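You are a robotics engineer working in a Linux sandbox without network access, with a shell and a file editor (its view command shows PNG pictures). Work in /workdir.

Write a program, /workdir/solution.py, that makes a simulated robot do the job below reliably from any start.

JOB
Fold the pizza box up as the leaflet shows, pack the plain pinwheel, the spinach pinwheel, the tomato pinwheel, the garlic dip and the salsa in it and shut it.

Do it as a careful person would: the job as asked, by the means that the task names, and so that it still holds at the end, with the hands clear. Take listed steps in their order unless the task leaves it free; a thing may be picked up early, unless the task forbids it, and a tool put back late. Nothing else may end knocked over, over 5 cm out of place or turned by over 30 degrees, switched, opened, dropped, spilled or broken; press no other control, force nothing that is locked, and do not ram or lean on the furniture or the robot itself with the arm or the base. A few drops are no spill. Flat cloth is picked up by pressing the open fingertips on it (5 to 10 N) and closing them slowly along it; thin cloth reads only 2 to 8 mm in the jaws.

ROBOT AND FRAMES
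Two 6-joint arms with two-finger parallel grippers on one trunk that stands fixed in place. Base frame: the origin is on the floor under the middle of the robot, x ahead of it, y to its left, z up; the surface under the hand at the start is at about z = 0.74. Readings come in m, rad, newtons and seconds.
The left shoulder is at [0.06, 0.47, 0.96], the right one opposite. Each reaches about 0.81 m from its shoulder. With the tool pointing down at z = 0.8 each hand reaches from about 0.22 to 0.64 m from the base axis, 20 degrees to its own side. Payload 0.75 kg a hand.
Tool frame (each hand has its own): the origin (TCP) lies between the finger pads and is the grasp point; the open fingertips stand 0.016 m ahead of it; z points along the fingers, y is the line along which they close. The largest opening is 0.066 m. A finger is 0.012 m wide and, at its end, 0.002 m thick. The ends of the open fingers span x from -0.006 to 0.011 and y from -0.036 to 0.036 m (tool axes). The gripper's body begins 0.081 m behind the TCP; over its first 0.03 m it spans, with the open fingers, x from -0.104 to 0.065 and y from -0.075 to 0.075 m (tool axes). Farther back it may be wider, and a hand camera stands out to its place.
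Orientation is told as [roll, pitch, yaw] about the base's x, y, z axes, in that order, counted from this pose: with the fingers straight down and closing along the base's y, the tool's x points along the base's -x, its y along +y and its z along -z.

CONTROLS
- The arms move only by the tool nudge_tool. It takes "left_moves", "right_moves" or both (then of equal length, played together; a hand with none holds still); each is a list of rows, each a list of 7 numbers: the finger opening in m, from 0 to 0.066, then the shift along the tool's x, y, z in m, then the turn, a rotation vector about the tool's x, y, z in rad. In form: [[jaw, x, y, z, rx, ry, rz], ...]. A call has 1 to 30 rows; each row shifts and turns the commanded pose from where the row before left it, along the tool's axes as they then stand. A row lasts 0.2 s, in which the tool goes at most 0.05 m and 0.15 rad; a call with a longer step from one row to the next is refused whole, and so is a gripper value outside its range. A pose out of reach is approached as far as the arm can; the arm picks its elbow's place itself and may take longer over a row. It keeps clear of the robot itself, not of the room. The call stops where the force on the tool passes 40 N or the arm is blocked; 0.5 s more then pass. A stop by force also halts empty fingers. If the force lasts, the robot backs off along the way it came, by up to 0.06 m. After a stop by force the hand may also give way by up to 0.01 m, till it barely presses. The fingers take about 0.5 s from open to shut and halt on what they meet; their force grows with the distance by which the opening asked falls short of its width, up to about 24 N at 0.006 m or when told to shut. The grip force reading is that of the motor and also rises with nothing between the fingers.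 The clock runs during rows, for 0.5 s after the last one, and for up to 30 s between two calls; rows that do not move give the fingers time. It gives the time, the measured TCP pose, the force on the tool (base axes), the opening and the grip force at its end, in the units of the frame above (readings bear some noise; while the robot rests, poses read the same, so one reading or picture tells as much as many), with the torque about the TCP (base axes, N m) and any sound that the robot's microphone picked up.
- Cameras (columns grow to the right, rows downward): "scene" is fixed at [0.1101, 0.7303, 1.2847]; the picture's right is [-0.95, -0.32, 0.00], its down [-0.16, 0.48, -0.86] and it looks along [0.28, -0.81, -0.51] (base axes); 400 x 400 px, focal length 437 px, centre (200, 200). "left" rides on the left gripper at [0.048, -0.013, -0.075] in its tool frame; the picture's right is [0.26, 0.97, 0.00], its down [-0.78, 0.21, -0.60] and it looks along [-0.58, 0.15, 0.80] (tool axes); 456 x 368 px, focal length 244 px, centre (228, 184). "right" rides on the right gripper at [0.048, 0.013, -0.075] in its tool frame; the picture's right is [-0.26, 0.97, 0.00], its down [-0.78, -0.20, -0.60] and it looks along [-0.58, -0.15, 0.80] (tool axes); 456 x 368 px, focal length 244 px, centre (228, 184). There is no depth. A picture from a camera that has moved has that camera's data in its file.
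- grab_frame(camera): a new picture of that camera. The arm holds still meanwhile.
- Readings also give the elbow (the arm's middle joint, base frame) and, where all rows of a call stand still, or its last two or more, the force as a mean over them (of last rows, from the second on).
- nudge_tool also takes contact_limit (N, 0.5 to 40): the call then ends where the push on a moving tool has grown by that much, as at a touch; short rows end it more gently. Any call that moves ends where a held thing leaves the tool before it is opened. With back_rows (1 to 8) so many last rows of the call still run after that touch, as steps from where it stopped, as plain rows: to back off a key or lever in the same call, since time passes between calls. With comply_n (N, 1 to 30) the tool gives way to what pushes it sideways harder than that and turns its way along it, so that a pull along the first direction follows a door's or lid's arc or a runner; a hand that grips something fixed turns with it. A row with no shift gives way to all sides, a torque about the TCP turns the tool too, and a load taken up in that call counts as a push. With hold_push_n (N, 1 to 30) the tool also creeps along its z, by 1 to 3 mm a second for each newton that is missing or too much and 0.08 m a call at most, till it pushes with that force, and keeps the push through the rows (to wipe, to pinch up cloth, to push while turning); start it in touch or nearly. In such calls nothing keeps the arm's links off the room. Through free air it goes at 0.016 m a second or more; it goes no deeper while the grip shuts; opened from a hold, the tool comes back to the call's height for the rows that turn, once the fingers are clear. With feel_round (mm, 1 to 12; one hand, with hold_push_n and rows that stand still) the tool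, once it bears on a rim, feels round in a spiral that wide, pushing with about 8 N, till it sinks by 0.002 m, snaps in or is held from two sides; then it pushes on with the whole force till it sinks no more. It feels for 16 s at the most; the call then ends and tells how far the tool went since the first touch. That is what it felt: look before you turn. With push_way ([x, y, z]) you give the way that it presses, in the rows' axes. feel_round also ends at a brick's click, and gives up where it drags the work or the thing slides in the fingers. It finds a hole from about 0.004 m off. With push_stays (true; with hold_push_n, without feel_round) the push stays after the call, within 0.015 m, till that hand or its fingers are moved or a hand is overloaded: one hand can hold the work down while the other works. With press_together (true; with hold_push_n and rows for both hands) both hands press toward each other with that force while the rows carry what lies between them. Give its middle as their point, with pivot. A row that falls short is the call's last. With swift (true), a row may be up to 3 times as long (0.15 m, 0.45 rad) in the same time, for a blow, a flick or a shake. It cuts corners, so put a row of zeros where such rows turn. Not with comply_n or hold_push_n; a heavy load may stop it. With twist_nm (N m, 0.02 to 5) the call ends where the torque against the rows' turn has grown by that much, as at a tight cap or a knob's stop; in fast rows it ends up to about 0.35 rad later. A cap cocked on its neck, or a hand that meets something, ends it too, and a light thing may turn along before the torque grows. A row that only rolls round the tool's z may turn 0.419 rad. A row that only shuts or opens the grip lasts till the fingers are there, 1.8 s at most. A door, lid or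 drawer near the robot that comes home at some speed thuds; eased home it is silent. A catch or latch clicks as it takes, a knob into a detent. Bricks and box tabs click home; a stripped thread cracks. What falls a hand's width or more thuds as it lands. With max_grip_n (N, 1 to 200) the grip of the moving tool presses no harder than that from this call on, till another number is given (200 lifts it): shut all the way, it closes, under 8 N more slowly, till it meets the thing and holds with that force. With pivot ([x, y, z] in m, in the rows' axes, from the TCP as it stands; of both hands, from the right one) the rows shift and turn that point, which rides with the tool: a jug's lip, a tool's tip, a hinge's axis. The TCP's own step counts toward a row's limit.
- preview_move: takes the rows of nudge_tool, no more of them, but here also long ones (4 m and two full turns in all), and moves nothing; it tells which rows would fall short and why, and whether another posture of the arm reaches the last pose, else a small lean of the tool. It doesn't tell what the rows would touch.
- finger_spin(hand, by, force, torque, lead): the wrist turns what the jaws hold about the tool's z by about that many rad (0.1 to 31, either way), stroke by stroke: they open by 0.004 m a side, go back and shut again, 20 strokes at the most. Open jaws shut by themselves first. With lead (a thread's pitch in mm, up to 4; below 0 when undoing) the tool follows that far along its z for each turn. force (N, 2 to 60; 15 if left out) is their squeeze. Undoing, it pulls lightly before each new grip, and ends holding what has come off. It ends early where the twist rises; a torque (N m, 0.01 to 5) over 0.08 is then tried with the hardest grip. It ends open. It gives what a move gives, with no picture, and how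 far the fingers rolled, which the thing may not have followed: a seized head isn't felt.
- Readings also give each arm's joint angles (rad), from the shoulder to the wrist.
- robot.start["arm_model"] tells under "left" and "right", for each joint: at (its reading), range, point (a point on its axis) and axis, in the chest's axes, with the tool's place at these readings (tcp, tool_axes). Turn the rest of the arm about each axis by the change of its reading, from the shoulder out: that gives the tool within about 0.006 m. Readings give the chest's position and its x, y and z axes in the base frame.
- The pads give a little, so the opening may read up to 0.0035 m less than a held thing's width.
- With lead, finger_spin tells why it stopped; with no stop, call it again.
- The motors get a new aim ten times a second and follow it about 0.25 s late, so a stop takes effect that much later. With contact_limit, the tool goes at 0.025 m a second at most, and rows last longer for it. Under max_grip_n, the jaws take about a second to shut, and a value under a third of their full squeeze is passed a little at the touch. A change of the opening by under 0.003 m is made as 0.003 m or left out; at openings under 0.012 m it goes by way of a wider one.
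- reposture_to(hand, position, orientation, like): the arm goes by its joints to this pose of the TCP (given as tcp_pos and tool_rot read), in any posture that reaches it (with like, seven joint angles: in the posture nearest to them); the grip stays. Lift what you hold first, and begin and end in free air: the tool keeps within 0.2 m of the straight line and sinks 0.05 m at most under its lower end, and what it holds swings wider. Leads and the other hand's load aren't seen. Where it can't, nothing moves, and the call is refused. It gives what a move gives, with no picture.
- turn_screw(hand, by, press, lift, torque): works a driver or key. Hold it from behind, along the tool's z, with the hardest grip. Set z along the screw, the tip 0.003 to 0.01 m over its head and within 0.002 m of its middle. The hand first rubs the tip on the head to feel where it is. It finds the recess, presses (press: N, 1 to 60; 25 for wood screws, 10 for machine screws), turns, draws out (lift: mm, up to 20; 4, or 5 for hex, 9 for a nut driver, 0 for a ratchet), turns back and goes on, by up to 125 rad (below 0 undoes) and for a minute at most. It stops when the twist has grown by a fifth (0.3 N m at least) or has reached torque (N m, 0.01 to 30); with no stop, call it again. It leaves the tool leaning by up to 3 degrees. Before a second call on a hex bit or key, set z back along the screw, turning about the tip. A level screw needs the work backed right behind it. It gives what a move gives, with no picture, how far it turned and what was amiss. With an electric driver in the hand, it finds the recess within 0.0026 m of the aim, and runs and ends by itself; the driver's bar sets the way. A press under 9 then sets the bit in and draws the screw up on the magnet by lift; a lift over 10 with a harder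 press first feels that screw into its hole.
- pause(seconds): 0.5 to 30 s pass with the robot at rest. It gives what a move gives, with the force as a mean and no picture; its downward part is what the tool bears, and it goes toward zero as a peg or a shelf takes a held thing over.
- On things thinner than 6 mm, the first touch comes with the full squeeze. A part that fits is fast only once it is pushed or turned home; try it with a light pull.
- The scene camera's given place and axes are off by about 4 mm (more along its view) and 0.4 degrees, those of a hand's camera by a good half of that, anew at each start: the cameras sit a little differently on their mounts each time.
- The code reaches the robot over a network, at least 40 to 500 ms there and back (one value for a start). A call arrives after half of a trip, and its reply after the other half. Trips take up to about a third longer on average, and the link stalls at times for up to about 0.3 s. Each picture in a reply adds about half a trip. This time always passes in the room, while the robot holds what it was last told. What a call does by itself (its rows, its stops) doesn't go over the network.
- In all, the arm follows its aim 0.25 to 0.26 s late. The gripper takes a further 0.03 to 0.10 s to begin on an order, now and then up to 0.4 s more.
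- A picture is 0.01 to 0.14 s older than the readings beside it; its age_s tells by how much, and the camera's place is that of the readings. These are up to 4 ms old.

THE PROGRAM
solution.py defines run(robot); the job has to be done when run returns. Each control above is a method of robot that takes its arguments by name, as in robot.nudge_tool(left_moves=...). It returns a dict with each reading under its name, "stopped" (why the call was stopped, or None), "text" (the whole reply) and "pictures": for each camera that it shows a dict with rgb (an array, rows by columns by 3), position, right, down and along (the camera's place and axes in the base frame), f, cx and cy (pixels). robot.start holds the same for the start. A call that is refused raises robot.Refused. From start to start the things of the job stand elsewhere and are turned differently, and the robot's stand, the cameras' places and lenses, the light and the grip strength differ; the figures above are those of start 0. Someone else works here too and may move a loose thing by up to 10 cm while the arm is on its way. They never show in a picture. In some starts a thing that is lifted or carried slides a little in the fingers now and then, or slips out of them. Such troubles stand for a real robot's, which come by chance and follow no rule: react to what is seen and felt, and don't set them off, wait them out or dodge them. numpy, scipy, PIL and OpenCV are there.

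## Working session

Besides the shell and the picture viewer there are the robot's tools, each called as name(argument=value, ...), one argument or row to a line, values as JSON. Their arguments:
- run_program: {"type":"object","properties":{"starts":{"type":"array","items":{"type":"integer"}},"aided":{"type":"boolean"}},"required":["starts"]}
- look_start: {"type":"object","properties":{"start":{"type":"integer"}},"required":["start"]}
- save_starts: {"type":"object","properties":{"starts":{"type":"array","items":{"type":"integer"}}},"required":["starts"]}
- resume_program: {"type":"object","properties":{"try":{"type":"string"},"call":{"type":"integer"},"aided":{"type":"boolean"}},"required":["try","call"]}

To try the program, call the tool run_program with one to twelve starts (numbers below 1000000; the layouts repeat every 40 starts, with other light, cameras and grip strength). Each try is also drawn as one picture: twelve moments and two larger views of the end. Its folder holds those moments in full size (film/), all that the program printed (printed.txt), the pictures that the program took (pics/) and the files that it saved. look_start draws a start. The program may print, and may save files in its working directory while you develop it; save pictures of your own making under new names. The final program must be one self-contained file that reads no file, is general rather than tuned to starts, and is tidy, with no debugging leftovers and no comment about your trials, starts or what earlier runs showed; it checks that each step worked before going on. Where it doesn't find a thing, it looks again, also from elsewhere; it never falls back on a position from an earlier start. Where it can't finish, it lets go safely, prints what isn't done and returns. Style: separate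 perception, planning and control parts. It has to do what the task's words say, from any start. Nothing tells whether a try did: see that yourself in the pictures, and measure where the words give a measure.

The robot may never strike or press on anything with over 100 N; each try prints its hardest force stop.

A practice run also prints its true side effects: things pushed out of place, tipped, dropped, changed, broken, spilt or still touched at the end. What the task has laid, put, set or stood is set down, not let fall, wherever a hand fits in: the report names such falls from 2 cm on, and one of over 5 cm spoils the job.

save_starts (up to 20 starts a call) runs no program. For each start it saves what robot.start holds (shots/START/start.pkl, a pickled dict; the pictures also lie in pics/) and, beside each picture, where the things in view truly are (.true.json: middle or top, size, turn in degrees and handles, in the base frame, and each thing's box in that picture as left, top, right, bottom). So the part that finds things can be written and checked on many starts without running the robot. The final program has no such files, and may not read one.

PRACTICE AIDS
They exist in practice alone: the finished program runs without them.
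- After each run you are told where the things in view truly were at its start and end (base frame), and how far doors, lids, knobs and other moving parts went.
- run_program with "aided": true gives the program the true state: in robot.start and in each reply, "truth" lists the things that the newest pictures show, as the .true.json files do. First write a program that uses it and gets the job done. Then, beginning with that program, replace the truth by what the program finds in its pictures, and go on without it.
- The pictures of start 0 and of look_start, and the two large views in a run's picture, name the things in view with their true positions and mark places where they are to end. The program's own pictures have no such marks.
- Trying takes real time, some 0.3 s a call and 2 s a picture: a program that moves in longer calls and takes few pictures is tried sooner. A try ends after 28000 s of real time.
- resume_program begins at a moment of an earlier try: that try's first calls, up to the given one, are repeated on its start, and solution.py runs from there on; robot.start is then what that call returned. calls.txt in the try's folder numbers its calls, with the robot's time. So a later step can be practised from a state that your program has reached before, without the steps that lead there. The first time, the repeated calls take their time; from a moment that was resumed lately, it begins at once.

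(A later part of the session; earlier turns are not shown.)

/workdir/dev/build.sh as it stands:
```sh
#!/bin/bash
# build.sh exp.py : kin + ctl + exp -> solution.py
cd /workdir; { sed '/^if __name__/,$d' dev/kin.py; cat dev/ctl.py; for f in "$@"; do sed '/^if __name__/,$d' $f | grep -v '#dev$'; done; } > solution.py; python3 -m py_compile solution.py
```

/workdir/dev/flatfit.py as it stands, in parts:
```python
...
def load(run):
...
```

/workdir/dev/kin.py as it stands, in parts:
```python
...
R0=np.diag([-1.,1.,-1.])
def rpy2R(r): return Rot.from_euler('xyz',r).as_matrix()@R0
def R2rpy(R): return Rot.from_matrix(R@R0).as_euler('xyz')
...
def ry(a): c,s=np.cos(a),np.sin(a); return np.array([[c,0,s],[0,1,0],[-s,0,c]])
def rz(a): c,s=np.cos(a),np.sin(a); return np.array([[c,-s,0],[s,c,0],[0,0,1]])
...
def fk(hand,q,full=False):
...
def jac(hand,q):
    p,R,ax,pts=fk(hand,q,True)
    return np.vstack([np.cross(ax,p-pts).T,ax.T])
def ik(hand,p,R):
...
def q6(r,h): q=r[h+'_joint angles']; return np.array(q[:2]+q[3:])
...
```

View /workdir/tmp/m.png

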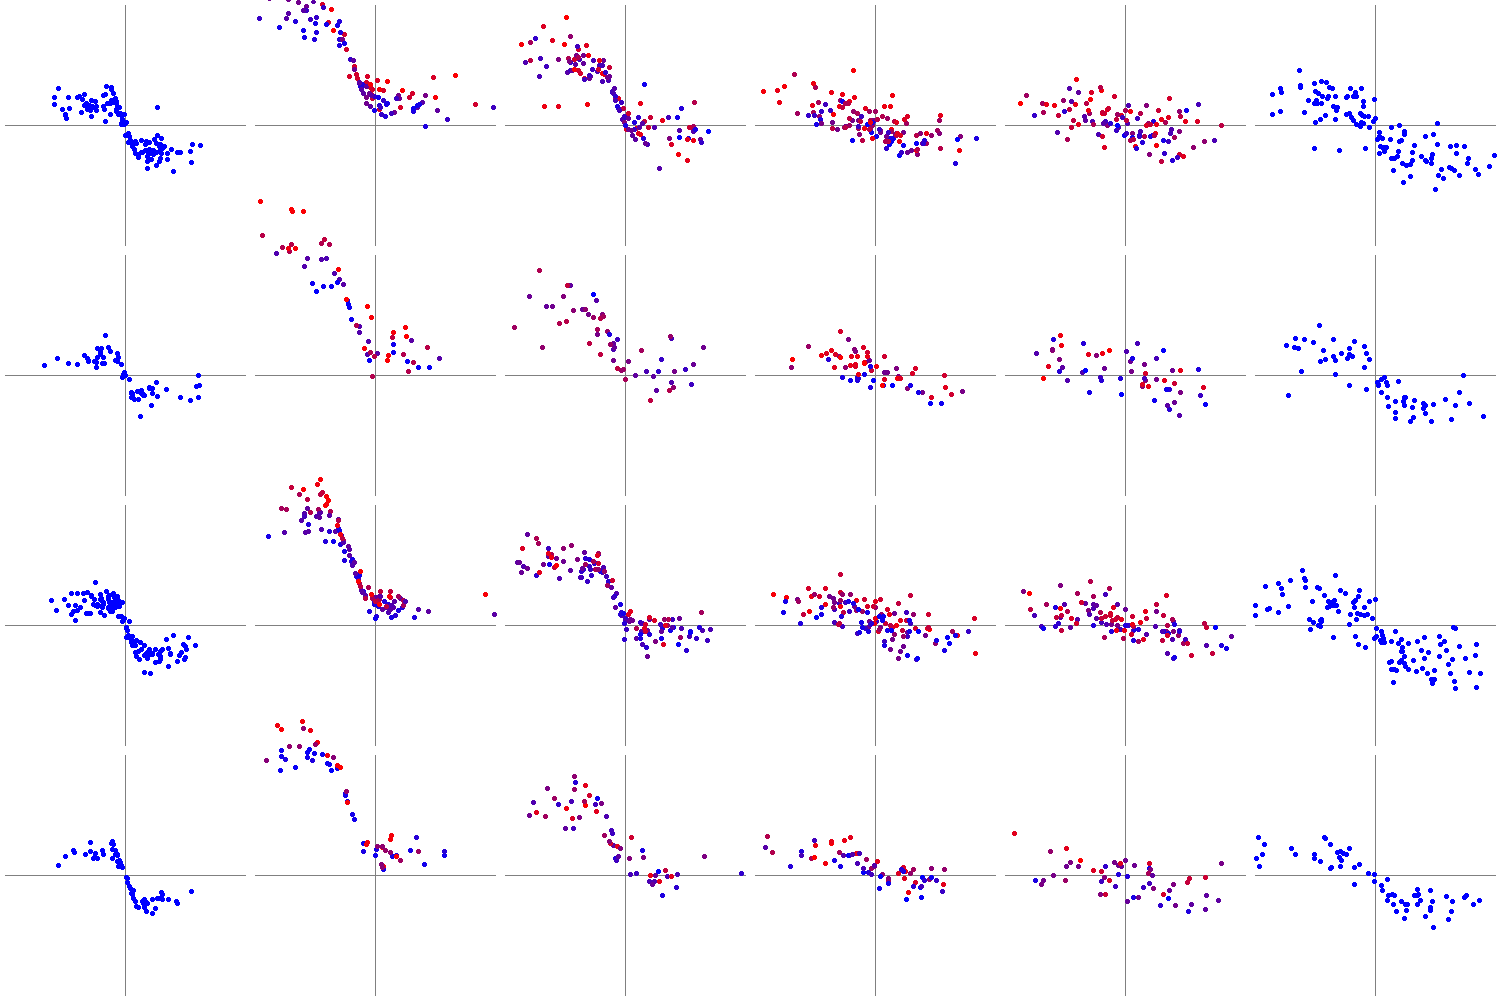

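```bash
cd /workdir
cat > dev/ctl.py <<'E'
import pickle
LOG=[]
def save(): pickle.dump(LOG,open('log.pkl','wb'))
def rotvec(R): return Rot.from_matrix(R).as_rotvec()
def expm(v): return Rot.from_rotvec(v).as_matrix()
KP=np.array([43,265,227,10.4,37,10.4])
def grav(h,q):
    p,R,ax,pts=fk(h,q,True); t=np.zeros(6)
    for m,c,n in [(0.8,(pts[1]+pts[2])/2,2),(0.6,(pts[2]+pts[4])/2,4),(0.8,pts[4]+R[:,2]*0.08,6)]:
        t[:n]+=(ax[:n]*np.cross(c-pts[:n],[0,0,-9.81*m])).sum(1)
    return t
def servo(h,q):
    G=grav(h,q)
    return (np.array([-.6,0,0,1,1.3,-1.3])+G*[0,3.2,3,16,12,0])*1e-3,(np.array([6,3,8.5,3,3,6])+abs(G)*[0,1.6,0,0,0,0])*1e-3
CAL={9:(np.radians([0.15,-0.93,0.07,0.94,-1.25,2.34]),np.array([-6.99,-4.9,-4.16])*1e-3,np.radians(-.3)),
     3:(np.radians([1.56,-0.14,0.24,-3.14,-2.87,-2.28]),np.array([-5.97,-2.81,-0.78])*1e-3,np.radians(-.47))}
class Arm:
    def __init__(s,robot,hand,cal=None):
        s.robot,s.hand=robot,hand
        s.off,s.base=np.zeros(6),np.zeros(3)
        if cal:
            s.off,b,z=CAL[cal]; s.off=s.off+[z,0,0,0,0,0]; c=np.array([.35,-.2,0]); P0=np.array([.06,-.47,0]); s.base=rz(z)@(P0+b-c)+c-P0
        s.read(robot.start)
        s.cp,s.cR=fk(hand,s.q); s.jaw=min(0.066,s.width); s.tp,s.tR=s.p,s.R; s.tq=s.q; s.dir=np.zeros(6); s.F=np.zeros(3)
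    def read(s,r):
        h=s.hand; s.r=r
        q=ik(h,np.array(r[h+'_tcp_pos']),rpy2R(r[h+'_tool_rot'])); q0=q6(r,h)
        s.q=q if q is not None and abs(q-q0).max()<.004 else q0
        s.p,s.R=fk(h,s.q+s.off); s.p=s.p+s.base
        s.f=np.array(r[h+'_force']); s.width=r[h+'_width']; s.gf=r[h+'_gripper_force']
        for k in r:
            if 'reach' in k or 'sound' in k or 'hear' in k or 'short' in k: print('   !!',k,r[k])
    def solve(s,p,R):
        q=ik(s.hand,p-s.base,R)
        if q is None: raise RuntimeError(f'unreachable {p}')
        return q-s.off
    def log(s,kind):
        LOG.append(dict(kind=kind,hand=s.hand,cp=s.cp.copy(),cR=s.cR.copy(),tp=s.tp,tR=s.tR,p=s.p,R=s.R,jaw=s.jaw,r={k:v for k,v in s.r.items() if k not in('pictures','text','arm_model')}))
    def jump(s,p,R):
        p=np.array(p,float); q=s.solve(p,R); cp,cR=fk(s.hand,q-servo(s.hand,q)[0])
        s.read(s.robot.reposture_to(hand=s.hand,position=[float(x) for x in cp],orientation=[float(x) for x in R2rpy(cR)]))
        s.cp,s.cR,s.tp,s.tR,s.tq=cp,cR,p,R,q; s.log('jump')
    def rows(s,way,step=0.03,turn=0.11):
        rows=[]
        for w in way:
            p,R,jaw=w[:3]; F=np.array(w[3],float) if len(w)>3 else np.zeros(3)
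            p=np.array(p,float); dp=p-s.tp; dr=rotvec(s.tR.T@R)
            n=max(1,int(np.ceil(max(np.linalg.norm(dp)/step,np.linalg.norm(dr)/turn))))
            for i in range(1,n+1):
                k=i/n; q=s.solve(s.tp+dp*k,s.tR@expm(dr*k)); s.dir=np.clip(s.dir+(q-s.tq)/0.001,-1,1); s.tq=q
                b,wd=servo(s.hand,q); cp,cR=fk(s.hand,q-b+wd*s.dir+jac(s.hand,q)[:3].T@(s.F+(F-s.F)*k)/KP)
                m=int(np.ceil(max(np.linalg.norm(cp-s.cp)/.049,np.linalg.norm(rotvec(s.cR.T@cR))/.148,1e-9))); d=(cp-s.cp)/m; t=rotvec(s.cR.T@cR)/m
                for _ in range(m):
                    rows.append([float(np.clip(s.jaw+(jaw-s.jaw)*k,0,0.066))]+[float(x) for x in s.cR.T@d]+[float(x) for x in t]); s.cR=s.cR@expm(t)
                s.cp,s.cR=cp,cR
            s.tp,s.tR,s.jaw,s.F=p,R,jaw,F
        return rows
    def path(s,way,step=0.03,turn=0.11,**kw):
        rows=s.rows(way,step,turn)
        for i in range(0,len(rows),30):
            s.read(s.robot.nudge_tool(**{s.hand+'_moves':rows[i:i+30]},**kw))
            if s.r['stopped']: print('STOP',s.r['stopped']); break
        s.log('path')
    def move(s,p=None,R=None,jaw=None,F=(0,0,0),**kw):
        s.path([(s.tp if p is None else p,s.tR if R is None else R,s.jaw if jaw is None else jaw,F)],**kw)
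    def shot(s,cam=None,tag=''):
        r=s.robot.grab_frame(camera=cam or s.hand); c=r['pictures'][cam or s.hand]
        LOG.append(dict(kind='shot',tag=tag,hand=s.hand,cam=cam or s.hand,pic=c,q=s.q.copy(),p=s.p.copy(),R=s.R.copy(),width=s.width,truth=r.get('truth'),f=s.f.copy()))
        s.r=dict(s.r,truth=r.get('truth'))
        return c,r.get('truth')
def truthbox(T):
    for t in T:
        if t['name']=='pizza box': return np.array(t['centre']),np.radians(t['yaw']+180)
SHORT={'front wall':'FW','right side':'RS','left side':'LS','right front ear':'RFE','left front ear':'LFE','wall top':'WT','inner wall':'IW','back wall':'BW','right back ear':'RBE','left back ear':'LBE','lid':'LID','lid flap':'FLAP','left lid wing':'LW','right lid wing':'RW'}
def state(T):
    o=''
    for t in T or []:
        if t['name']=='pizza box': o=f"box{t['centre']} {(t['yaw'])%360-180:.0f} tilt{t['tilt']} "+o
        elif 'now' in t and abs(t['now'])>=1: o+=f"{SHORT.get(t['name'][10:],t['name'])}={t['now']:.0f} "
    return o
E
cat > dev/e3.py <<'E'
def run(robot):
    A=Arm(robot,'right',9); Lf=Arm(robot,'left')
    c=np.array([0.393,-0.234,0.74]); B=rz(np.radians(-15.6))
    Lf.jump([0.25,0.7,1.05],R0)
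    def W(u,v,z): return c+B@np.array([u,v,z])*1e-3
    def rep(tag,pic=False):
        if pic: A.shot(tag=tag); 
        tips=[B.T@(A.p+A.R@[0,sg*A.width/2,0.016]-c)*1e3 for sg in(-1,1)]
        print(tag,'w %.1f gf %.1f'%(A.width*1e3,A.gf),np.round(tips,1).tolist(),np.round(A.f),state(A.r.get('truth')))
    try:
        A.jump([0.3,-0.62,0.86],R0)
        for w in (0.066,0.044,0.022,0.0):
            A.move(jaw=w); A.move(); A.shot(tag='finger')
        A.shot('scene')
        Rb=B@rz(np.pi/2)@R0     # tool y = -u
        def pose(uA,v,z,lean,w):
            R=B@ry(-np.radians(lean))@B.T@Rb
            return W(uA,v,z)-R@[0,w/2,0.016],R
        v=-20
        A.move(jaw=0.066)
        A.jump(*pose(86,v,70,-2.5,.066))
        A.move(*pose(86,v,15,-2.5,.066),step=.02); rep('above',1)
        A.move(*pose(86,v,2.7,-2.5,.066),step=.004); rep('touch')
        A.move(F=(0,0,-8)); rep('press',1)
        A.move(*pose(86,v,2.7,-2.5,.059),jaw=0.0,F=(0,0,-8),max_grip_n=6); rep('close')
        A.move(F=(0,0,-8)); rep('close',1)
        for a in (5,10,20,30,40):
            A.move(*pose(86,v,2.7,a,.059),F=(0,0,-8),turn=.05); rep(f'lean{a}',a in(10,40))
        A.shot('scene')
        A.move(*pose(86,v,2.7,40,.066),jaw=.066,F=(0,0,-8)); A.move(F=(0,0,-8)); rep('open',1)
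        A.move(*pose(86,v,2.7,0,.066),F=(0,0,-8)); rep('back',1)
        A.move(*pose(86,v,70,0,.066)); rep('up',1)
        A.shot('scene')
    finally: save()
E
dev/build.sh dev/e3.py
```

```text
(no output)
```

run_program(
  starts=[9],
  aided=true,
)

```text
start 9: the program ran to its end; ended at 34 s after 41 calls; force stops 0; side effects: none; picture: runs/007_start9/film.png
truly, at the start (base frame, m): pizza box middle [0.393, -0.234, 0.741], turned 164.0 degrees; plain pinwheel middle [0.582, 0.172, 0.754], turned -85.0 degrees; pizza box inside top [0.393, -0.235, 0.743], turned 164.0 degrees; spinach pinwheel middle [0.497, 0.165, 0.754], turned -15.0 degrees; tomato pinwheel middle [0.413, 0.157, 0.754], turned 55.0 degrees; garlic dip middle [0.549, 0.087, 0.754], turned 95.0 degrees; salsa middle [0.46, 0.079, 0.754], turned 95.0 degrees; black serving tray middle [0.501, 0.124, 0.746], turned 95.0 degrees; pizza box right front ear middle [0.311, -0.079, 0.741], turned to -0.0 degrees (shut 90.0, open 0.0); pizza box inner wall middle [0.442, -0.059, 0.741], turned to 0.0 degrees (shut 90.0, open 0.0); pizza box right side middle [0.277, -0.201, 0.741], turned to 0.0 degrees (shut 90.0, open 0.0); pizza box wall top middle [0.435, -0.085, 0.741], turned to -0.0 degrees (shut 90.0, open 0.0); pizza box front wall middle [0.427, -0.112, 0.741], turned to -0.0 degrees (shut 90.0, open 0.0); small orange t-shirt middle [0.472, 0.368, 0.772], its own corners (two of the hem, then the upper outer ends) [[0.551, 0.373, 0.741], [0.479, 0.365, 0.741], [0.423, 0.467, 0.741], [0.527, 0.291, 0.741]], the middle of its top edge [0.388, 0.391, 0.745], 20% lying open; pizza box right back ear middle [0.243, -0.323, 0.741], turned to 0.0 degrees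 (shut 90.0, open 0.0); pizza box back wall middle [0.36, -0.355, 0.741], turned to -0.0 degrees (shut 90.0, open 0.0)
truly, at the end (base frame, m): pizza box middle [0.385, -0.231, 0.742], turned 165.0 degrees; plain pinwheel middle [0.582, 0.172, 0.754], turned -85.0 degrees; pizza box inside top [0.384, -0.232, 0.743], turned 165.0 degrees; spinach pinwheel middle [0.497, 0.165, 0.754], turned -15.0 degrees; tomato pinwheel middle [0.413, 0.157, 0.754], turned 55.0 degrees; garlic dip middle [0.549, 0.087, 0.754], turned 95.0 degrees; salsa middle [0.46, 0.079, 0.754], turned 95.0 degrees; pizza box left side middle [0.502, -0.263, 0.742], turned to 0.0 degrees (shut 90.0, open 0.0); pizza box left back ear middle [0.468, -0.384, 0.742], turned to 0.0 degrees (shut 90.0, open 0.0); pizza box left front ear middle [0.535, -0.14, 0.742], turned to 0.0 degrees (shut 90.0, open 0.0); pizza box back wall middle [0.351, -0.353, 0.741], turned to -0.0 degrees (shut 90.0, open 0.0); pizza box front wall middle [0.418, -0.109, 0.742], turned to 0.1 degrees (shut 90.0, open 0.0); pizza box wall top middle [0.426, -0.082, 0.742], turned to -0.0 degrees (shut 90.0, open 0.0); pizza box left lid wing middle [0.426, -0.502, 0.742], turned to 0.0 degrees (shut 90.0, open 0.0); pizza box inner wall middle [0.433, -0.056, 0.742], turned to 0.0 degrees (shut 90.0, open 0.0); pizza box right side middle [0.268, -0.199, 0.742], turned to 0.0 degrees (shut 90.0, open 0.0)
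truly, parts that move: pizza box right front ear turns from 90 (shut) to 0 (open) degrees: -0 at the start, -0 to -0 on the way, -0 at the end; pizza box inner wall turns from 90 (shut) to 0 (open) degrees: 0 at the start, 0 to 0 on the way, 0 at the end; pizza box right side turns from 90 (shut) to 0 (open) degrees: 0 at the start, 0 to 0 on the way, 0 at the end; pizza box wall top turns from 90 (shut) to 0 (open) degrees: -0 at the start, -0 to -0 on the way, -0 at the end; pizza box front wall turns from 90 (shut) to 0 (open) degrees: -0 at the start, -0 to 0.1 on the way, 0.1 at the end; pizza box right back ear turns from 90 (shut) to 0 (open) degrees: 0 at the start, 0 to 0 on the way, 0 at the end; pizza box back wall turns from 90 (shut) to 0 (open) degrees: -0 at the start, -0 to -0 on the way, -0 at the end; pizza box left front ear turns from 90 (shut) to 0 (open) degrees: -0 at the start, -0 to -0 on the way, 0 at the end
above w 65.5 gf 0.0 [[152.6, -21.4, 13.7], [87.2, -20.9, 16.2]] [2. 1. 2.] box[0.393, -0.234, 0.741] -16 tilt0 
touch w 65.3 gf 0.0 [[152.7, -21.4, 3.6], [87.5, -20.9, 6.0]] [ 0. -1.  8.] box[0.393, -0.234, 0.741] -16 tilt0 
press w 65.0 gf 0.0 [[152.8, -21.5, 3.5], [87.9, -21.1, 5.9]] [-3. -2. 17.] box[0.393, -0.234, 0.741] -16 tilt0 
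close w 51.0 gf 3.4 [[143.5, -21.6, 4.3], [92.5, -21.2, 5.9]] [6. 0. 2.] box[0.393, -0.234, 0.741] -16 tilt0 
close w 44.0 gf 2.0 [[139.9, -21.4, 4.6], [95.9, -21.2, 5.9]] [7. 1. 5.] box[0.388, -0.232, 0.741] -16 tilt0 
lean5 w 41.5 gf 8.1 [[138.4, -21.4, 10.1], [97.0, -21.1, 6.5]] [9. 2. 4.] box[0.388, -0.232, 0.741] -16 tilt0 LS=7 
lean10 w 24.5 gf 0.1 [[124.1, -21.2, 10.1], [99.9, -20.9, 6.0]] [7. 3. 4.] box[0.39, -0.232, 0.742] -15 tilt0 
lean20 w 0.0 gf 25.5 [[107.3, -20.8, 6.3], [107.3, -20.8, 6.3]] [ 8.  5. -3.] box[0.393, -0.233, 0.742] -15 tilt0 
lean30 w 0.0 gf 25.6 [[102.6, -24.1, 6.2], [102.6, -24.1, 6.2]] [ 8.  4. -5.] box[0.392, -0.234, 0.742] -16 tilt0 
lean40 w 0.0 gf 25.7 [[98.6, -23.9, 9.3], [98.6, -23.9, 9.3]] [2. 1. 3.] box[0.392, -0.234, 0.742] -16 tilt0 
open w 65.0 gf 0.0 [[140.0, -25.2, 47.4], [89.7, -22.6, 6.2]] [-2. -4.  6.] box[0.387, -0.231, 0.741] -15 tilt0 
back w 65.5 gf 0.1 [[154.9, -20.3, 5.8], [89.4, -19.9, 5.4]] [-6. -2. 13.] box[0.386, -0.231, 0.741] -15 tilt0 
up w 65.8 gf 0.0 [[152.9, -22.0, 71.7], [87.1, -21.8, 71.8]] [-1. -1. -4.] box[0.385, -0.231, 0.742] -15 tilt0
```

```bash
cd /workdir; cat > dev/shots.py <<'E'
import sys,pickle
from PIL import Image, ImageDraw
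# shots.py run cols scale [indices or tags]  -> tmp/m.png
run,cols,sc=sys.argv[1],int(sys.argv[2]),float(sys.argv[3])
S=[l for l in pickle.load(open(f'runs/{run}/log.pkl','rb')) if l['kind']=='shot']
ix=[int(a) for a in sys.argv[4:]] or range(len(S))
w,h=int(456*sc),int(368*sc)
W=Image.new('RGB',(w*cols,h*((len(ix)+cols-1)//cols)))
for k,i in enumerate(ix):
    im=Image.fromarray(S[i]['pic']['rgb'])
    if S[i]['cam']=='scene': im=im.crop((0,77,400,400))
    im=im.resize((w,h),Image.LANCZOS); ImageDraw.Draw(im).text((2,2),f"{i} {S[i]['tag']}",fill=(0,255,0))
    W.paste(im,((k%cols)*w,(k//cols)*h))
W.save('tmp/m.png')
E
python3 dev/shots.py 007_start9 4 1 0 1 2 3 6 7 8 9 10 11 12 14
```

```text
(no output)
```

View /workdir/tmp/m.png

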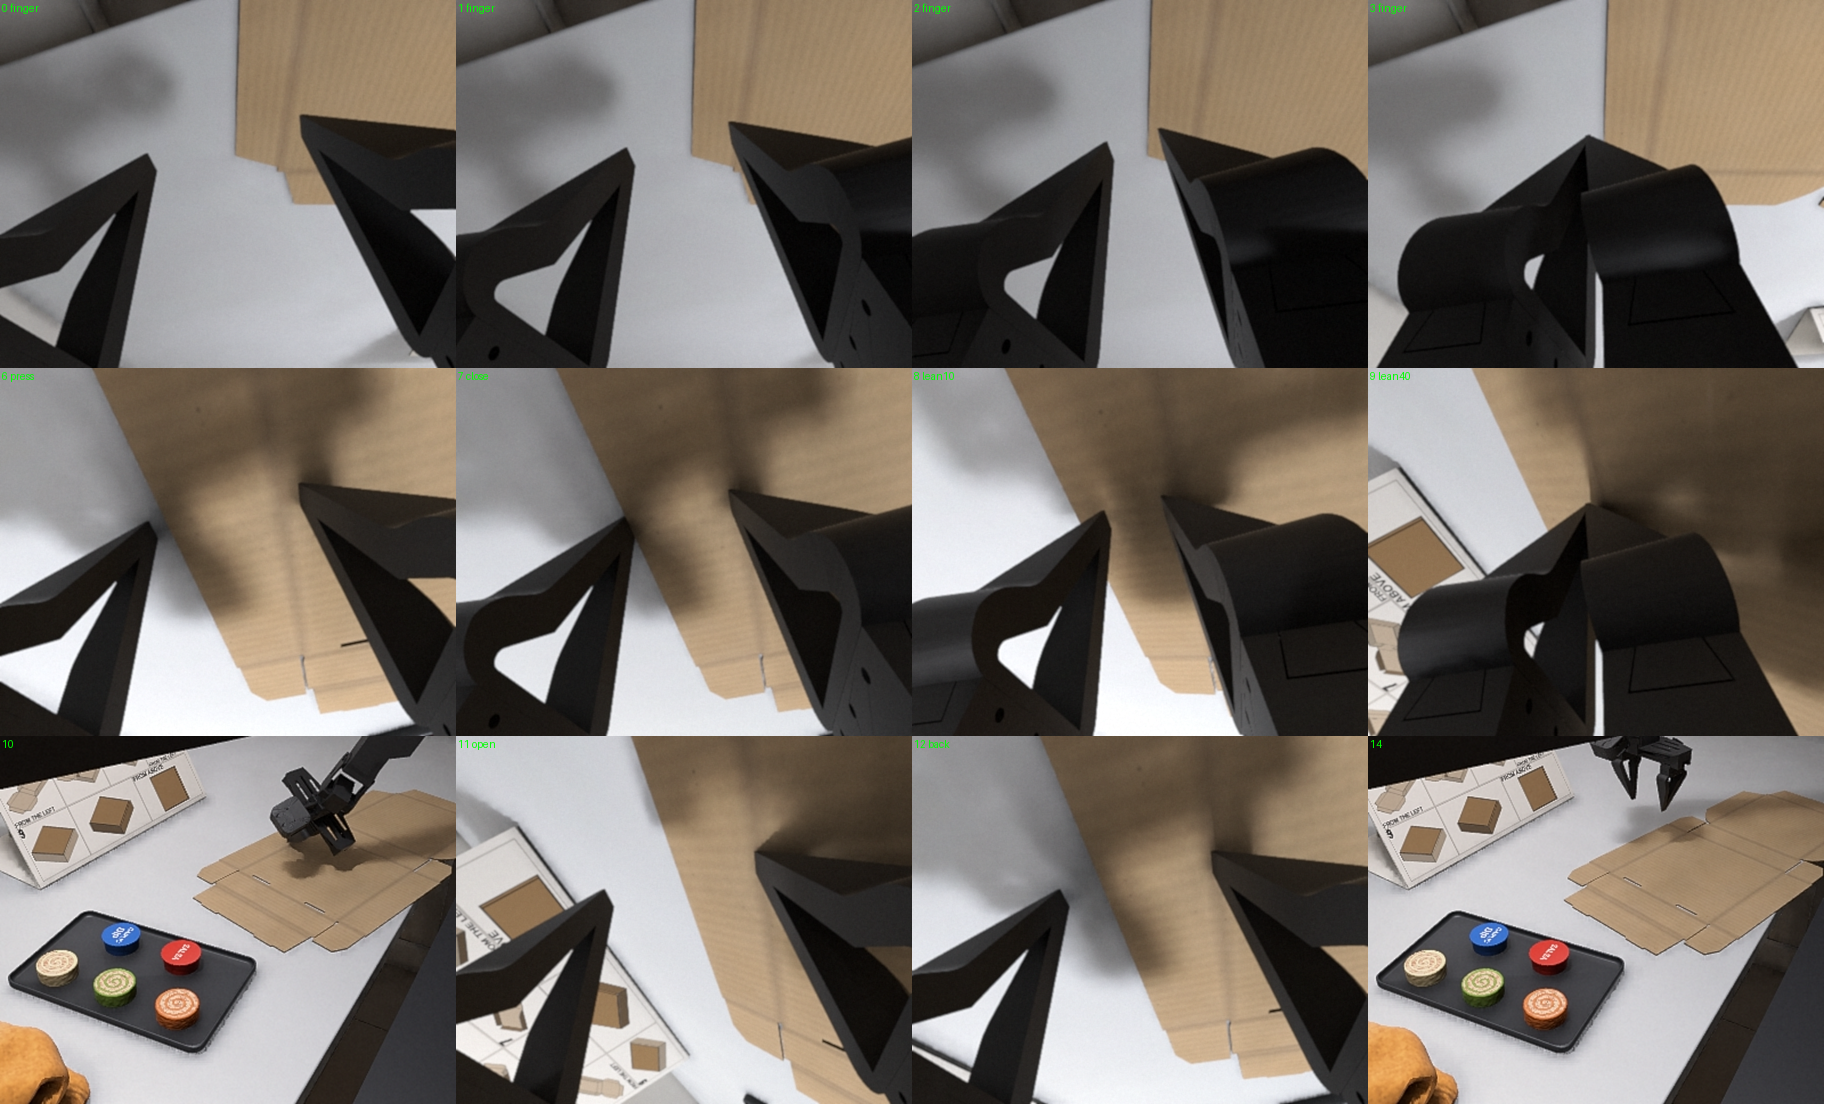

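```bash
cd /workdir; cat >> dev/ctl.py <<'E'
LOCAL={'pizza box':(0,0),'pizza box front wall':(0,101.5),'pizza box back wall':(0,-101.5),'pizza box left side':(96.5,0),'pizza box right side':(-96.5,0)}
class Box:
    def __init__(s,T): s.yaw=None; s.up(T)
    def up(s,T):
        d={t['name']:t for t in T or []}
        P=[];Q=[]
        for n,l in LOCAL.items():
            if n in d: P.append(np.array(l)*1e-3);Q.append(d[n].get('pivot',d[n]['centre'])[:2])
        if 'pizza box' not in d: return
        P,Q=np.array(P),np.array(Q); y0=np.radians(d['pizza box']['yaw']+180)
        a=(P-P.mean(0))@rz(y0)[:2,:2].T;b=Q-Q.mean(0)
        s.yaw=y0+np.clip((a[:,0]*b[:,1]-a[:,1]*b[:,0]).sum()/((a*b).sum()+.004),-.009,.009); s.B=rz(s.yaw)
        s.c=np.r_[Q.mean(0)-s.B[:2,:2]@P.mean(0),0.74]
    def W(s,u,v,z): return s.c+s.B@np.array([u,v,z])*1e-3
    def L(s,p): return s.B.T@(p-s.c)*1e3
def report(A,X,tag,pic=False):
    if pic: A.shot(tag=tag)
    Y=Box(A.r['truth']) if any(t['name']=='pizza box' for t in A.r['truth']) else X
    tips=[Y.L(A.p+A.R@[0,sg*A.width/2,0.016]) for sg in(-1,1)]
    print(tag,'w %.1f gf %.1f'%(A.width*1e3,A.gf),np.round(tips,1).tolist(),np.round(A.f),state(A.r.get('truth')))
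E
sed -i 's/np.array(\[-6.99,-4.9,-4.16\])/np.array([-6.99,-4.9,-7.2])/' dev/ctl.py
cat > dev/e3.py <<'E'
def run(robot):
    A=Arm(robot,'right',9); Lf=Arm(robot,'left'); X=Box(robot.start['truth'])
    Lf.jump([0.25,0.7,1.05],R0)
    rep=lambda t,p=False: report(A,X,t,p)
    try:
        def pose(uA,v,z,lean,w):
            R=X.B@ry(-np.radians(lean))@rz(np.pi/2)@R0
            return X.W(uA,v,z)-R@[0,w/2,0.016],R
        v=-20
        A.jump(*pose(86,v,70,-2.5,.066)); A.shot('scene')
        for P,w1,w2,turn in ((8,.056,.056,.1),(8,.056,.050,.1),(15,.055,.055,.1),(15,.055,.049,.04)):
            print('trial',P,w1,w2,turn); X.up(A.r['truth'])
            A.path([(*pose(84,v,15,-3,.066),.066),(*pose(84,v,8,-3,.066),.066),(*pose(84,v,2.7,-3,.066),.066),(*pose(84,v,2.7,-3,.066),.066,(0,0,-P))],step=.02); rep('press')
            A.move(*pose(84,v,2.7,-3,w1+.002),jaw=w1,F=(0,0,-P)); rep('close')
            A.move(*pose(84,v,2.7,12,w2+.002),jaw=w2,F=(0,0,-P),turn=turn); rep('lean')
            A.move(*pose(84,v,2.7,35,w2+.002),jaw=w2,F=(0,0,-P),turn=turn); rep('lean')
            A.move(*pose(84,v,2.7,35,.066),jaw=.066,F=(0,0,-P)); rep('open')
            A.move(*pose(84,v,70,20,.066)); A.move(*pose(84,v,70,-3,.066)); rep('up')
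            if 'LS' in state(A.r['truth']): break
        A.shot('scene')
    finally: save()
E
dev/build.sh dev/e3.py
```

```text
(no output)
```

run_program(
  starts=[9],
  aided=true,
)

```text
start 9: the program ran to its end; ended at 46 s after 32 calls; force stops 0; side effects: none; picture: runs/008_start9/film.png
truly, at the start (base frame, m): pizza box middle [0.393, -0.234, 0.741], turned 164.0 degrees; plain pinwheel middle [0.582, 0.172, 0.754], turned -85.0 degrees; pizza box inside top [0.393, -0.235, 0.743], turned 164.0 degrees; spinach pinwheel middle [0.497, 0.165, 0.754], turned -15.0 degrees; tomato pinwheel middle [0.413, 0.157, 0.754], turned 55.0 degrees; garlic dip middle [0.549, 0.087, 0.754], turned 95.0 degrees; salsa middle [0.46, 0.079, 0.754], turned 95.0 degrees; black serving tray middle [0.501, 0.124, 0.746], turned 95.0 degrees; pizza box right front ear middle [0.311, -0.079, 0.741], turned to -0.0 degrees (shut 90.0, open 0.0); pizza box inner wall middle [0.442, -0.059, 0.741], turned to 0.0 degrees (shut 90.0, open 0.0); pizza box right side middle [0.277, -0.201, 0.741], turned to 0.0 degrees (shut 90.0, open 0.0); pizza box wall top middle [0.435, -0.085, 0.741], turned to -0.0 degrees (shut 90.0, open 0.0); pizza box front wall middle [0.427, -0.112, 0.741], turned to -0.0 degrees (shut 90.0, open 0.0); small orange t-shirt middle [0.472, 0.368, 0.772], its own corners (two of the hem, then the upper outer ends) [[0.551, 0.373, 0.741], [0.479, 0.365, 0.741], [0.423, 0.467, 0.741], [0.527, 0.291, 0.741]], the middle of its top edge [0.388, 0.391, 0.745], 20% lying open; pizza box right back ear middle [0.243, -0.323, 0.741], turned to 0.0 degrees (shut 90.0, open 0.0); pizza box back wall middle [0.36, -0.355, 0.741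], turned to -0.0 degrees (shut 90.0, open 0.0)
truly, at the end (base frame, m): pizza box middle [0.355, -0.23, 0.741], turned 165.0 degrees; plain pinwheel middle [0.582, 0.172, 0.754], turned -85.0 degrees; pizza box inside top [0.354, -0.231, 0.743], turned 165.0 degrees; spinach pinwheel middle [0.497, 0.165, 0.754], turned -15.0 degrees; tomato pinwheel middle [0.413, 0.157, 0.754], turned 55.0 degrees; garlic dip middle [0.549, 0.087, 0.754], turned 95.0 degrees; salsa middle [0.46, 0.079, 0.754], turned 95.0 degrees; pizza box left side middle [0.472, -0.261, 0.742], turned to 0.2 degrees (shut 90.0, open 0.0); pizza box left back ear middle [0.439, -0.382, 0.742], turned to 0.0 degrees (shut 90.0, open 0.0); pizza box left front ear middle [0.505, -0.138, 0.742], turned to 0.1 degrees (shut 90.0, open 0.0); pizza box back wall middle [0.322, -0.352, 0.741], turned to -0.0 degrees (shut 90.0, open 0.0); pizza box front wall middle [0.388, -0.108, 0.742], turned to 0.1 degrees (shut 90.0, open 0.0); pizza box wall top middle [0.395, -0.081, 0.742], turned to -0.0 degrees (shut 90.0, open 0.0); pizza box left lid wing middle [0.397, -0.501, 0.742], turned to 0.0 degrees (shut 90.0, open 0.0); pizza box inner wall middle [0.402, -0.054, 0.742], turned to -0.0 degrees (shut 90.0, open 0.0); pizza box right side middle [0.238, -0.198, 0.742], turned to 0.0 degrees (shut 90.0, open 0.0)
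truly, parts that move: pizza box right front ear turns from 90 (shut) to 0 (open) degrees: -0 at the start, -0 to -0 on the way, -0 at the end; pizza box inner wall turns from 90 (shut) to 0 (open) degrees: 0 at the start, 0 to 0 on the way, -0 at the end; pizza box right side turns from 90 (shut) to 0 (open) degrees: 0 at the start, 0 to 0 on the way, 0 at the end; pizza box wall top turns from 90 (shut) to 0 (open) degrees: -0 at the start, -0 to -0 on the way, -0 at the end; pizza box front wall turns from 90 (shut) to 0 (open) degrees: -0 at the start, -0 to 0.1 on the way, 0.1 at the end; pizza box right back ear turns from 90 (shut) to 0 (open) degrees: 0 at the start, 0 to 0 on the way, 0 at the end; pizza box back wall turns from 90 (shut) to 0 (open) degrees: -0 at the start, -0 to -0 on the way, -0 at the end; pizza box left front ear turns from 90 (shut) to 0 (open) degrees: -0 at the start, -0 to 0.1 on the way, 0.1 at the end
, 2.9]] [10.  3.  3.] box[0.391, -0.234, 0.741] -16 tilt0 
lean w 55.8 gf 0.0 [[132.0, -22.4, 34.6], [85.8, -20.1, 3.5]] [6. 2. 4.] box[0.391, -0.234, 0.741] -16 tilt0 
open w 65.5 gf 0.0 [[140.4, -22.9, 40.0], [86.0, -20.4, 3.6]] [-4. -2.  3.] box[0.388, -0.233, 0.741] -15 tilt0 
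up w 65.8 gf 0.0 [[155.8, -21.0, 66.8], [90.0, -20.4, 70.0]] [-11.  -4.   2.] box[0.387, -0.233, 0.742] -15 tilt0 
trial 8 0.056 0.05 0.1
press w 65.3 gf 0.0 [[150.7, -20.0, 0.7], [85.4, -19.9, 3.8]] [-0. -1. 15.] box[0.387, -0.233, 0.742] -15 tilt0 
close w 56.8 gf 1.3 [[147.8, -20.2, 0.7], [91.0, -20.0, 2.8]] [12.  3.  0.] box[0.386, -0.233, 0.741] -15 tilt0 
lean w 50.0 gf 0.0 [[138.7, -20.9, 12.8], [89.7, -19.9, 2.9]] [9. 3. 1.] box[0.382, -0.233, 0.742] -15 tilt0 
lean w 50.0 gf 0.1 [[130.2, -22.0, 31.2], [88.7, -19.8, 3.5]] [5. 2. 3.] box[0.381, -0.233, 0.741] -15 tilt0 
open w 66.0 gf 0.0 [[143.2, -22.2, 40.3], [88.4, -19.6, 3.7]] [-6. -4.  1.] box[0.378, -0.232, 0.742] -15 tilt0 
up w 66.0 gf 0.0 [[159.2, -20.9, 66.5], [93.3, -20.5, 69.5]] [-11.  -3.   1.] box[0.378, -0.232, 0.742] -15 tilt0 
trial 15 0.055 0.055 0.1
press w 65.3 gf 0.0 [[150.1, -19.5, 0.4], [84.8, -19.6, 3.6]] [-3. -1. 21.] box[0.378, -0.232, 0.742] -15 tilt0 
close w 54.8 gf 0.0 [[147.0, -19.4, 0.4], [92.3, -19.3, 2.4]] [12.  3.  7.] box[0.375, -0.232, 0.741] -15 tilt0 
lean w 54.5 gf 0.0 [[145.2, -21.1, 13.1], [91.7, -19.6, 2.7]] [10.  3.  6.] box[0.372, -0.232, 0.741] -15 tilt0 
lean w 53.7 gf 0.0 [[135.5, -23.7, 32.8], [90.6, -19.9, 3.5]] [10.  3.  9.] box[0.371, -0.232, 0.741] -15 tilt0 
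open w 64.8 gf 0.0 [[144.7, -24.1, 38.7], [90.6, -20.0, 3.1]] [-2. -4. 10.] box[0.368, -0.23, 0.741] -15 tilt0 
up w 65.8 gf 0.1 [[162.8, -19.2, 66.4], [97.1, -19.3, 69.6]] [-10.  -3.   1.] box[0.365, -0.231, 0.742] -15 tilt0 
trial 15 0.055 0.049 0.04
press w 65.0 gf 0.1 [[149.6, -20.1, 0.1], [84.6, -20.4, 3.0]] [-7. -4. 25.] box[0.365, -0.231, 0.742] -15 tilt0 
close w 54.5 gf 0.2 [[146.1, -20.6, 0.5], [91.6, -20.5, 2.5]] [12.  2.  7.] box[0.364, -0.231, 0.741] -15 tilt0 
lean w 49.3 gf 0.1 [[139.5, -22.2, 12.1], [91.2, -20.9, 2.5]] [11.  2.  6.] box[0.36, -0.23, 0.741] -15 tilt0 
lean w 48.3 gf 0.0 [[130.7, -23.6, 29.7], [90.5, -21.0, 3.1]] [ 3. -2. 20.] box[0.359, -0.23, 0.741] -15 tilt0 
open w 65.0 gf 0.1 [[143.9, -24.8, 38.8], [89.7, -20.7, 3.2]] [-3. -4. 10.] box[0.358, -0.229, 0.741] -15 tilt0 
up w 66.0 gf 0.2 [[160.6, -19.7, 66.8], [94.7, -19.5, 70.2]] [-10.  -2.   0.] box[0.355, -0.23, 0.741] -15 tilt0
```

```bash
cd /workdir
cat > dev/e4.py <<'E'
def run(robot):
    A=Arm(robot,'right',9); Lf=Arm(robot,'left'); X=Box(robot.start['truth'])
    rep=lambda t,p=False: report(A,X,t,p)
    try:
        p=X.W(-20,70,3); az=np.arctan2(p[1]-.47,p[0]-.06); RL=rz(az)@ry(-np.radians(45))@R0
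        hold=p-RL[:,2]*.016
        Lf.move(jaw=0); Lf.jump(hold+[0,0,.08],RL); Lf.move(hold+[0,0,.02]); Lf.move(hold-[0,0,.01],F=(0,0,-12),step=.01)
        print('left',Lf.p-hold,Lf.f)
        def pose(r,a,v,lean,w=.066):
            R=X.B@ry(np.radians(lean))@rz(np.pi/2)@R0
            a=np.radians(a)
            return X.W(96.5+r*np.cos(a),v,1.3+r*np.sin(a))-R@[0,-w/2,0.016],R,w
        v=-40
        A.jump(*pose(90,60,v,0)[:2]); A.shot('scene')
        for lean,N in ((0,5),(25,5),(45,5),(45,10)):
            X.up(A.r['truth']); print('trial',lean,N)
            def F(a,n): a=np.radians(a); return X.B@[-n*np.cos(a),0,-n*np.sin(a)]
            A.path([pose(70,30,v,lean),pose(58,5,v,lean)]); A.path([(*pose(57,-1,v,lean),(0,0,-2))],step=.004); rep('down')
            A.path([(*pose(49,-1,v,lean),(0,0,-2)),(*pose(49,-1,v,lean),F(0,N))],step=.004); rep('push',lean==45)
            for a in (6,12,20,30,45):
                A.path([(*pose(49,a,v,lean),F(a,N))],step=.003); rep(f'a{a}',a==20 and lean==45)
                if a>10 and 'LS' not in state(A.r['truth']): break
            A.path([pose(70,a,v,lean)]); A.path([pose(90,60,v,lean)]); rep('off')
            if 'LS' in state(A.r['truth']): break
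        A.shot('scene')
    finally: save()
E
dev/build.sh dev/e4.py
```

```text
(no output)
```

run_program(
  starts=[9],
  aided=true,
)

```text
start 9: the program ran to its end; ended at 39 s after 37 calls; force stops 0; side effects: pizza box is still touched; picture: runs/009_start9/film.png
truly, at the start (base frame, m): pizza box middle [0.393, -0.234, 0.741], turned 164.0 degrees; plain pinwheel middle [0.582, 0.172, 0.754], turned -85.0 degrees; pizza box inside top [0.393, -0.235, 0.743], turned 164.0 degrees; spinach pinwheel middle [0.497, 0.165, 0.754], turned -15.0 degrees; tomato pinwheel middle [0.413, 0.157, 0.754], turned 55.0 degrees; garlic dip middle [0.549, 0.087, 0.754], turned 95.0 degrees; salsa middle [0.46, 0.079, 0.754], turned 95.0 degrees; black serving tray middle [0.501, 0.124, 0.746], turned 95.0 degrees; pizza box right front ear middle [0.311, -0.079, 0.741], turned to -0.0 degrees (shut 90.0, open 0.0); pizza box inner wall middle [0.442, -0.059, 0.741], turned to 0.0 degrees (shut 90.0, open 0.0); pizza box right side middle [0.277, -0.201, 0.741], turned to 0.0 degrees (shut 90.0, open 0.0); pizza box wall top middle [0.435, -0.085, 0.741], turned to -0.0 degrees (shut 90.0, open 0.0); pizza box front wall middle [0.427, -0.112, 0.741], turned to -0.0 degrees (shut 90.0, open 0.0); small orange t-shirt middle [0.472, 0.368, 0.772], its own corners (two of the hem, then the upper outer ends) [[0.551, 0.373, 0.741], [0.479, 0.365, 0.741], [0.423, 0.467, 0.741], [0.527, 0.291, 0.741]], the middle of its top edge [0.388, 0.391, 0.745], 20% lying open; pizza box right back ear middle [0.243, -0.323, 0.741], turned to 0.0 degrees (shut 90.0, open 0.0); pizza box back wall middle [0.36, -0.355, 0.741], turned to -0.0 degrees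 (shut 90.0, open 0.0)
truly, at the end (base frame, m): pizza box middle [0.385, -0.24, 0.741], turned 160.0 degrees; plain pinwheel middle [0.582, 0.172, 0.754], turned -85.0 degrees; pizza box inside top [0.384, -0.242, 0.743], turned 160.0 degrees; spinach pinwheel middle [0.497, 0.165, 0.754], turned -15.0 degrees; tomato pinwheel middle [0.413, 0.157, 0.754], turned 55.0 degrees; garlic dip middle [0.549, 0.087, 0.754], turned 95.0 degrees; salsa middle [0.46, 0.079, 0.754], turned 95.0 degrees; pizza box front wall middle [0.429, -0.122, 0.742], turned to 0.0 degrees (shut 90.0, open 0.0); pizza box wall top middle [0.438, -0.096, 0.742], turned to -0.0 degrees (shut 90.0, open 0.0); pizza box inner wall middle [0.448, -0.07, 0.742], turned to -0.0 degrees (shut 90.0, open 0.0); pizza box right front ear middle [0.316, -0.079, 0.742], turned to 0.0 degrees (shut 90.0, open 0.0); pizza box left side middle [0.499, -0.282, 0.741], turned to -0.0 degrees (shut 90.0, open 0.0); pizza box right side middle [0.271, -0.198, 0.742], turned to 0.0 degrees (shut 90.0, open 0.0); pizza box left front ear middle [0.543, -0.163, 0.742], turned to 0.0 degrees (shut 90.0, open 0.0); pizza box left back ear middle [0.455, -0.4, 0.742], turned to 0.0 degrees (shut 90.0, open 0.0); pizza box back wall middle [0.341, -0.359, 0.741], turned to -0.0 degrees (shut 90.0, open 0.0)
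truly, parts that move: pizza box right front ear turns from 90 (shut) to 0 (open) degrees: -0 at the start, -0 to -0 on the way, 0 at the end; pizza box inner wall turns from 90 (shut) to 0 (open) degrees: 0 at the start, 0 to 0 on the way, -0 at the end; pizza box right side turns from 90 (shut) to 0 (open) degrees: 0 at the start, 0 to 0 on the way, 0 at the end; pizza box wall top turns from 90 (shut) to 0 (open) degrees: -0 at the start, -0 to -0 on the way, -0 at the end; pizza box front wall turns from 90 (shut) to 0 (open) degrees: -0 at the start, -0 to -0 on the way, 0 at the end; pizza box right back ear turns from 90 (shut) to 0 (open) degrees: 0 at the start, 0 to 0 on the way, 0 at the end; pizza box back wall turns from 90 (shut) to 0 (open) degrees: -0 at the start, -0 to -0 on the way, -0 at the end; pizza box left front ear turns from 90 (shut) to 0 (open) degrees: -0 at the start, -0 to -0 on the way, 0 at the end
-1. 12.] box[0.396, -0.241, 0.741] -16 tilt0 
push w 66.0 gf 0.0 [[144.5, -33.3, 2.2], [78.5, -33.9, 3.0]] [10. -2. -4.] box[0.394, -0.242, 0.741] -17 tilt0 
a6 w 66.0 gf 0.0 [[137.4, -17.2, 3.2], [71.6, -21.8, 6.1]] [ 7.  2. -4.] box[0.387, -0.241, 0.741] -20 tilt0 
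a12 w 66.0 gf 0.1 [[134.8, -16.0, 7.1], [69.1, -20.8, 10.1]] [ 9.  4. -4.] box[0.387, -0.241, 0.741] -20 tilt0 
off w 66.0 gf 0.1 [[153.0, -27.4, 81.0], [87.2, -31.8, 80.7]] [11.  3. -3.] box[0.387, -0.241, 0.741] -20 tilt0 
trial 25 5
down w 65.5 gf 0.1 [[152.7, -40.5, 1.1], [93.3, -40.7, 28.8]] [ 2. -0.  8.] box[0.387, -0.241, 0.741] -20 tilt0 
push w 66.0 gf 0.1 [[128.8, -22.2, 3.9], [70.0, -24.5, 33.7]] [12.  2. -3.] box[0.385, -0.24, 0.741] -20 tilt0 
a6 w 66.0 gf 0.0 [[124.1, -24.2, 6.5], [65.9, -26.1, 37.6]] [ 8.  2. -4.] box[0.385, -0.24, 0.741] -20 tilt0 
a12 w 66.0 gf 0.0 [[125.1, -23.6, 9.9], [66.7, -25.5, 40.7]] [ 9.  2. -5.] box[0.385, -0.24, 0.741] -20 tilt0 
off w 66.0 gf 0.1 [[144.6, -36.8, 79.9], [84.8, -37.6, 107.7]] [13.  3. -3.] box[0.385, -0.24, 0.741] -20 tilt0 
trial 45 5
   !! right hand out of reach, approached as far as the arm can row 1 (row 1: joint 2 at its end (1 is at the shoulder); short by 0.006 m and 0.0 rad)
down w 66.0 gf 0.1 [[150.9, -41.9, 2.5], [104.4, -41.4, 49.3]] [ 8.  2. -1.] box[0.385, -0.24, 0.741] -20 tilt0 
push w 66.0 gf 0.0 [[128.2, -21.8, 13.2], [82.9, -24.5, 61.1]] [18.  4. -5.] box[0.385, -0.24, 0.741] -20 tilt0 
a6 w 66.0 gf 0.1 [[125.9, -21.7, 19.2], [81.1, -24.6, 67.5]] [18.  4. -6.] box[0.385, -0.24, 0.741] -20 tilt0 
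a12 w 66.0 gf 0.1 [[125.3, -22.2, 22.7], [80.5, -25.1, 71.0]] [18.  4. -6.] box[0.385, -0.24, 0.741] -20 tilt0 
   !! right hand out of reach, approached as far as the arm can row 1 (row 1: joint 2 at its end (1 is at the shoulder); short by 0.009 m and 0.0 rad)
off w 66.0 gf 0.0 [[133.3, -36.2, 91.0], [86.6, -37.3, 137.5]] [18.  2. -2.] box[0.385, -0.24, 0.741] -20 tilt0 
trial 45 10
down w 66.0 gf 0.0 [[145.0, -36.7, 9.0], [98.1, -37.3, 55.5]] [3. 0. 3.] box[0.385, -0.24, 0.741] -20 tilt0 
push w 66.0 gf 0.1 [[101.3, -2.6, 18.5], [58.0, -8.1, 68.0]] [13.  4. -5.] box[0.385, -0.24, 0.741] -20 tilt0 
a6 w 66.0 gf 0.0 [[99.5, -3.6, 23.0], [56.7, -8.8, 73.0]] [17.  3. -5.] box[0.385, -0.24, 0.741] -20 tilt0 
a12 w 66.0 gf 0.1 [[99.1, -3.8, 25.9], [56.0, -9.0, 75.6]] [17.  4. -5.] box[0.385, -0.24, 0.741] -20 tilt0 
off w 66.0 gf 0.0 [[132.8, -35.0, 92.5], [85.9, -36.2, 138.9]] [17.  2. -4.] box[0.385, -0.24, 0.741] -20 tilt0
```

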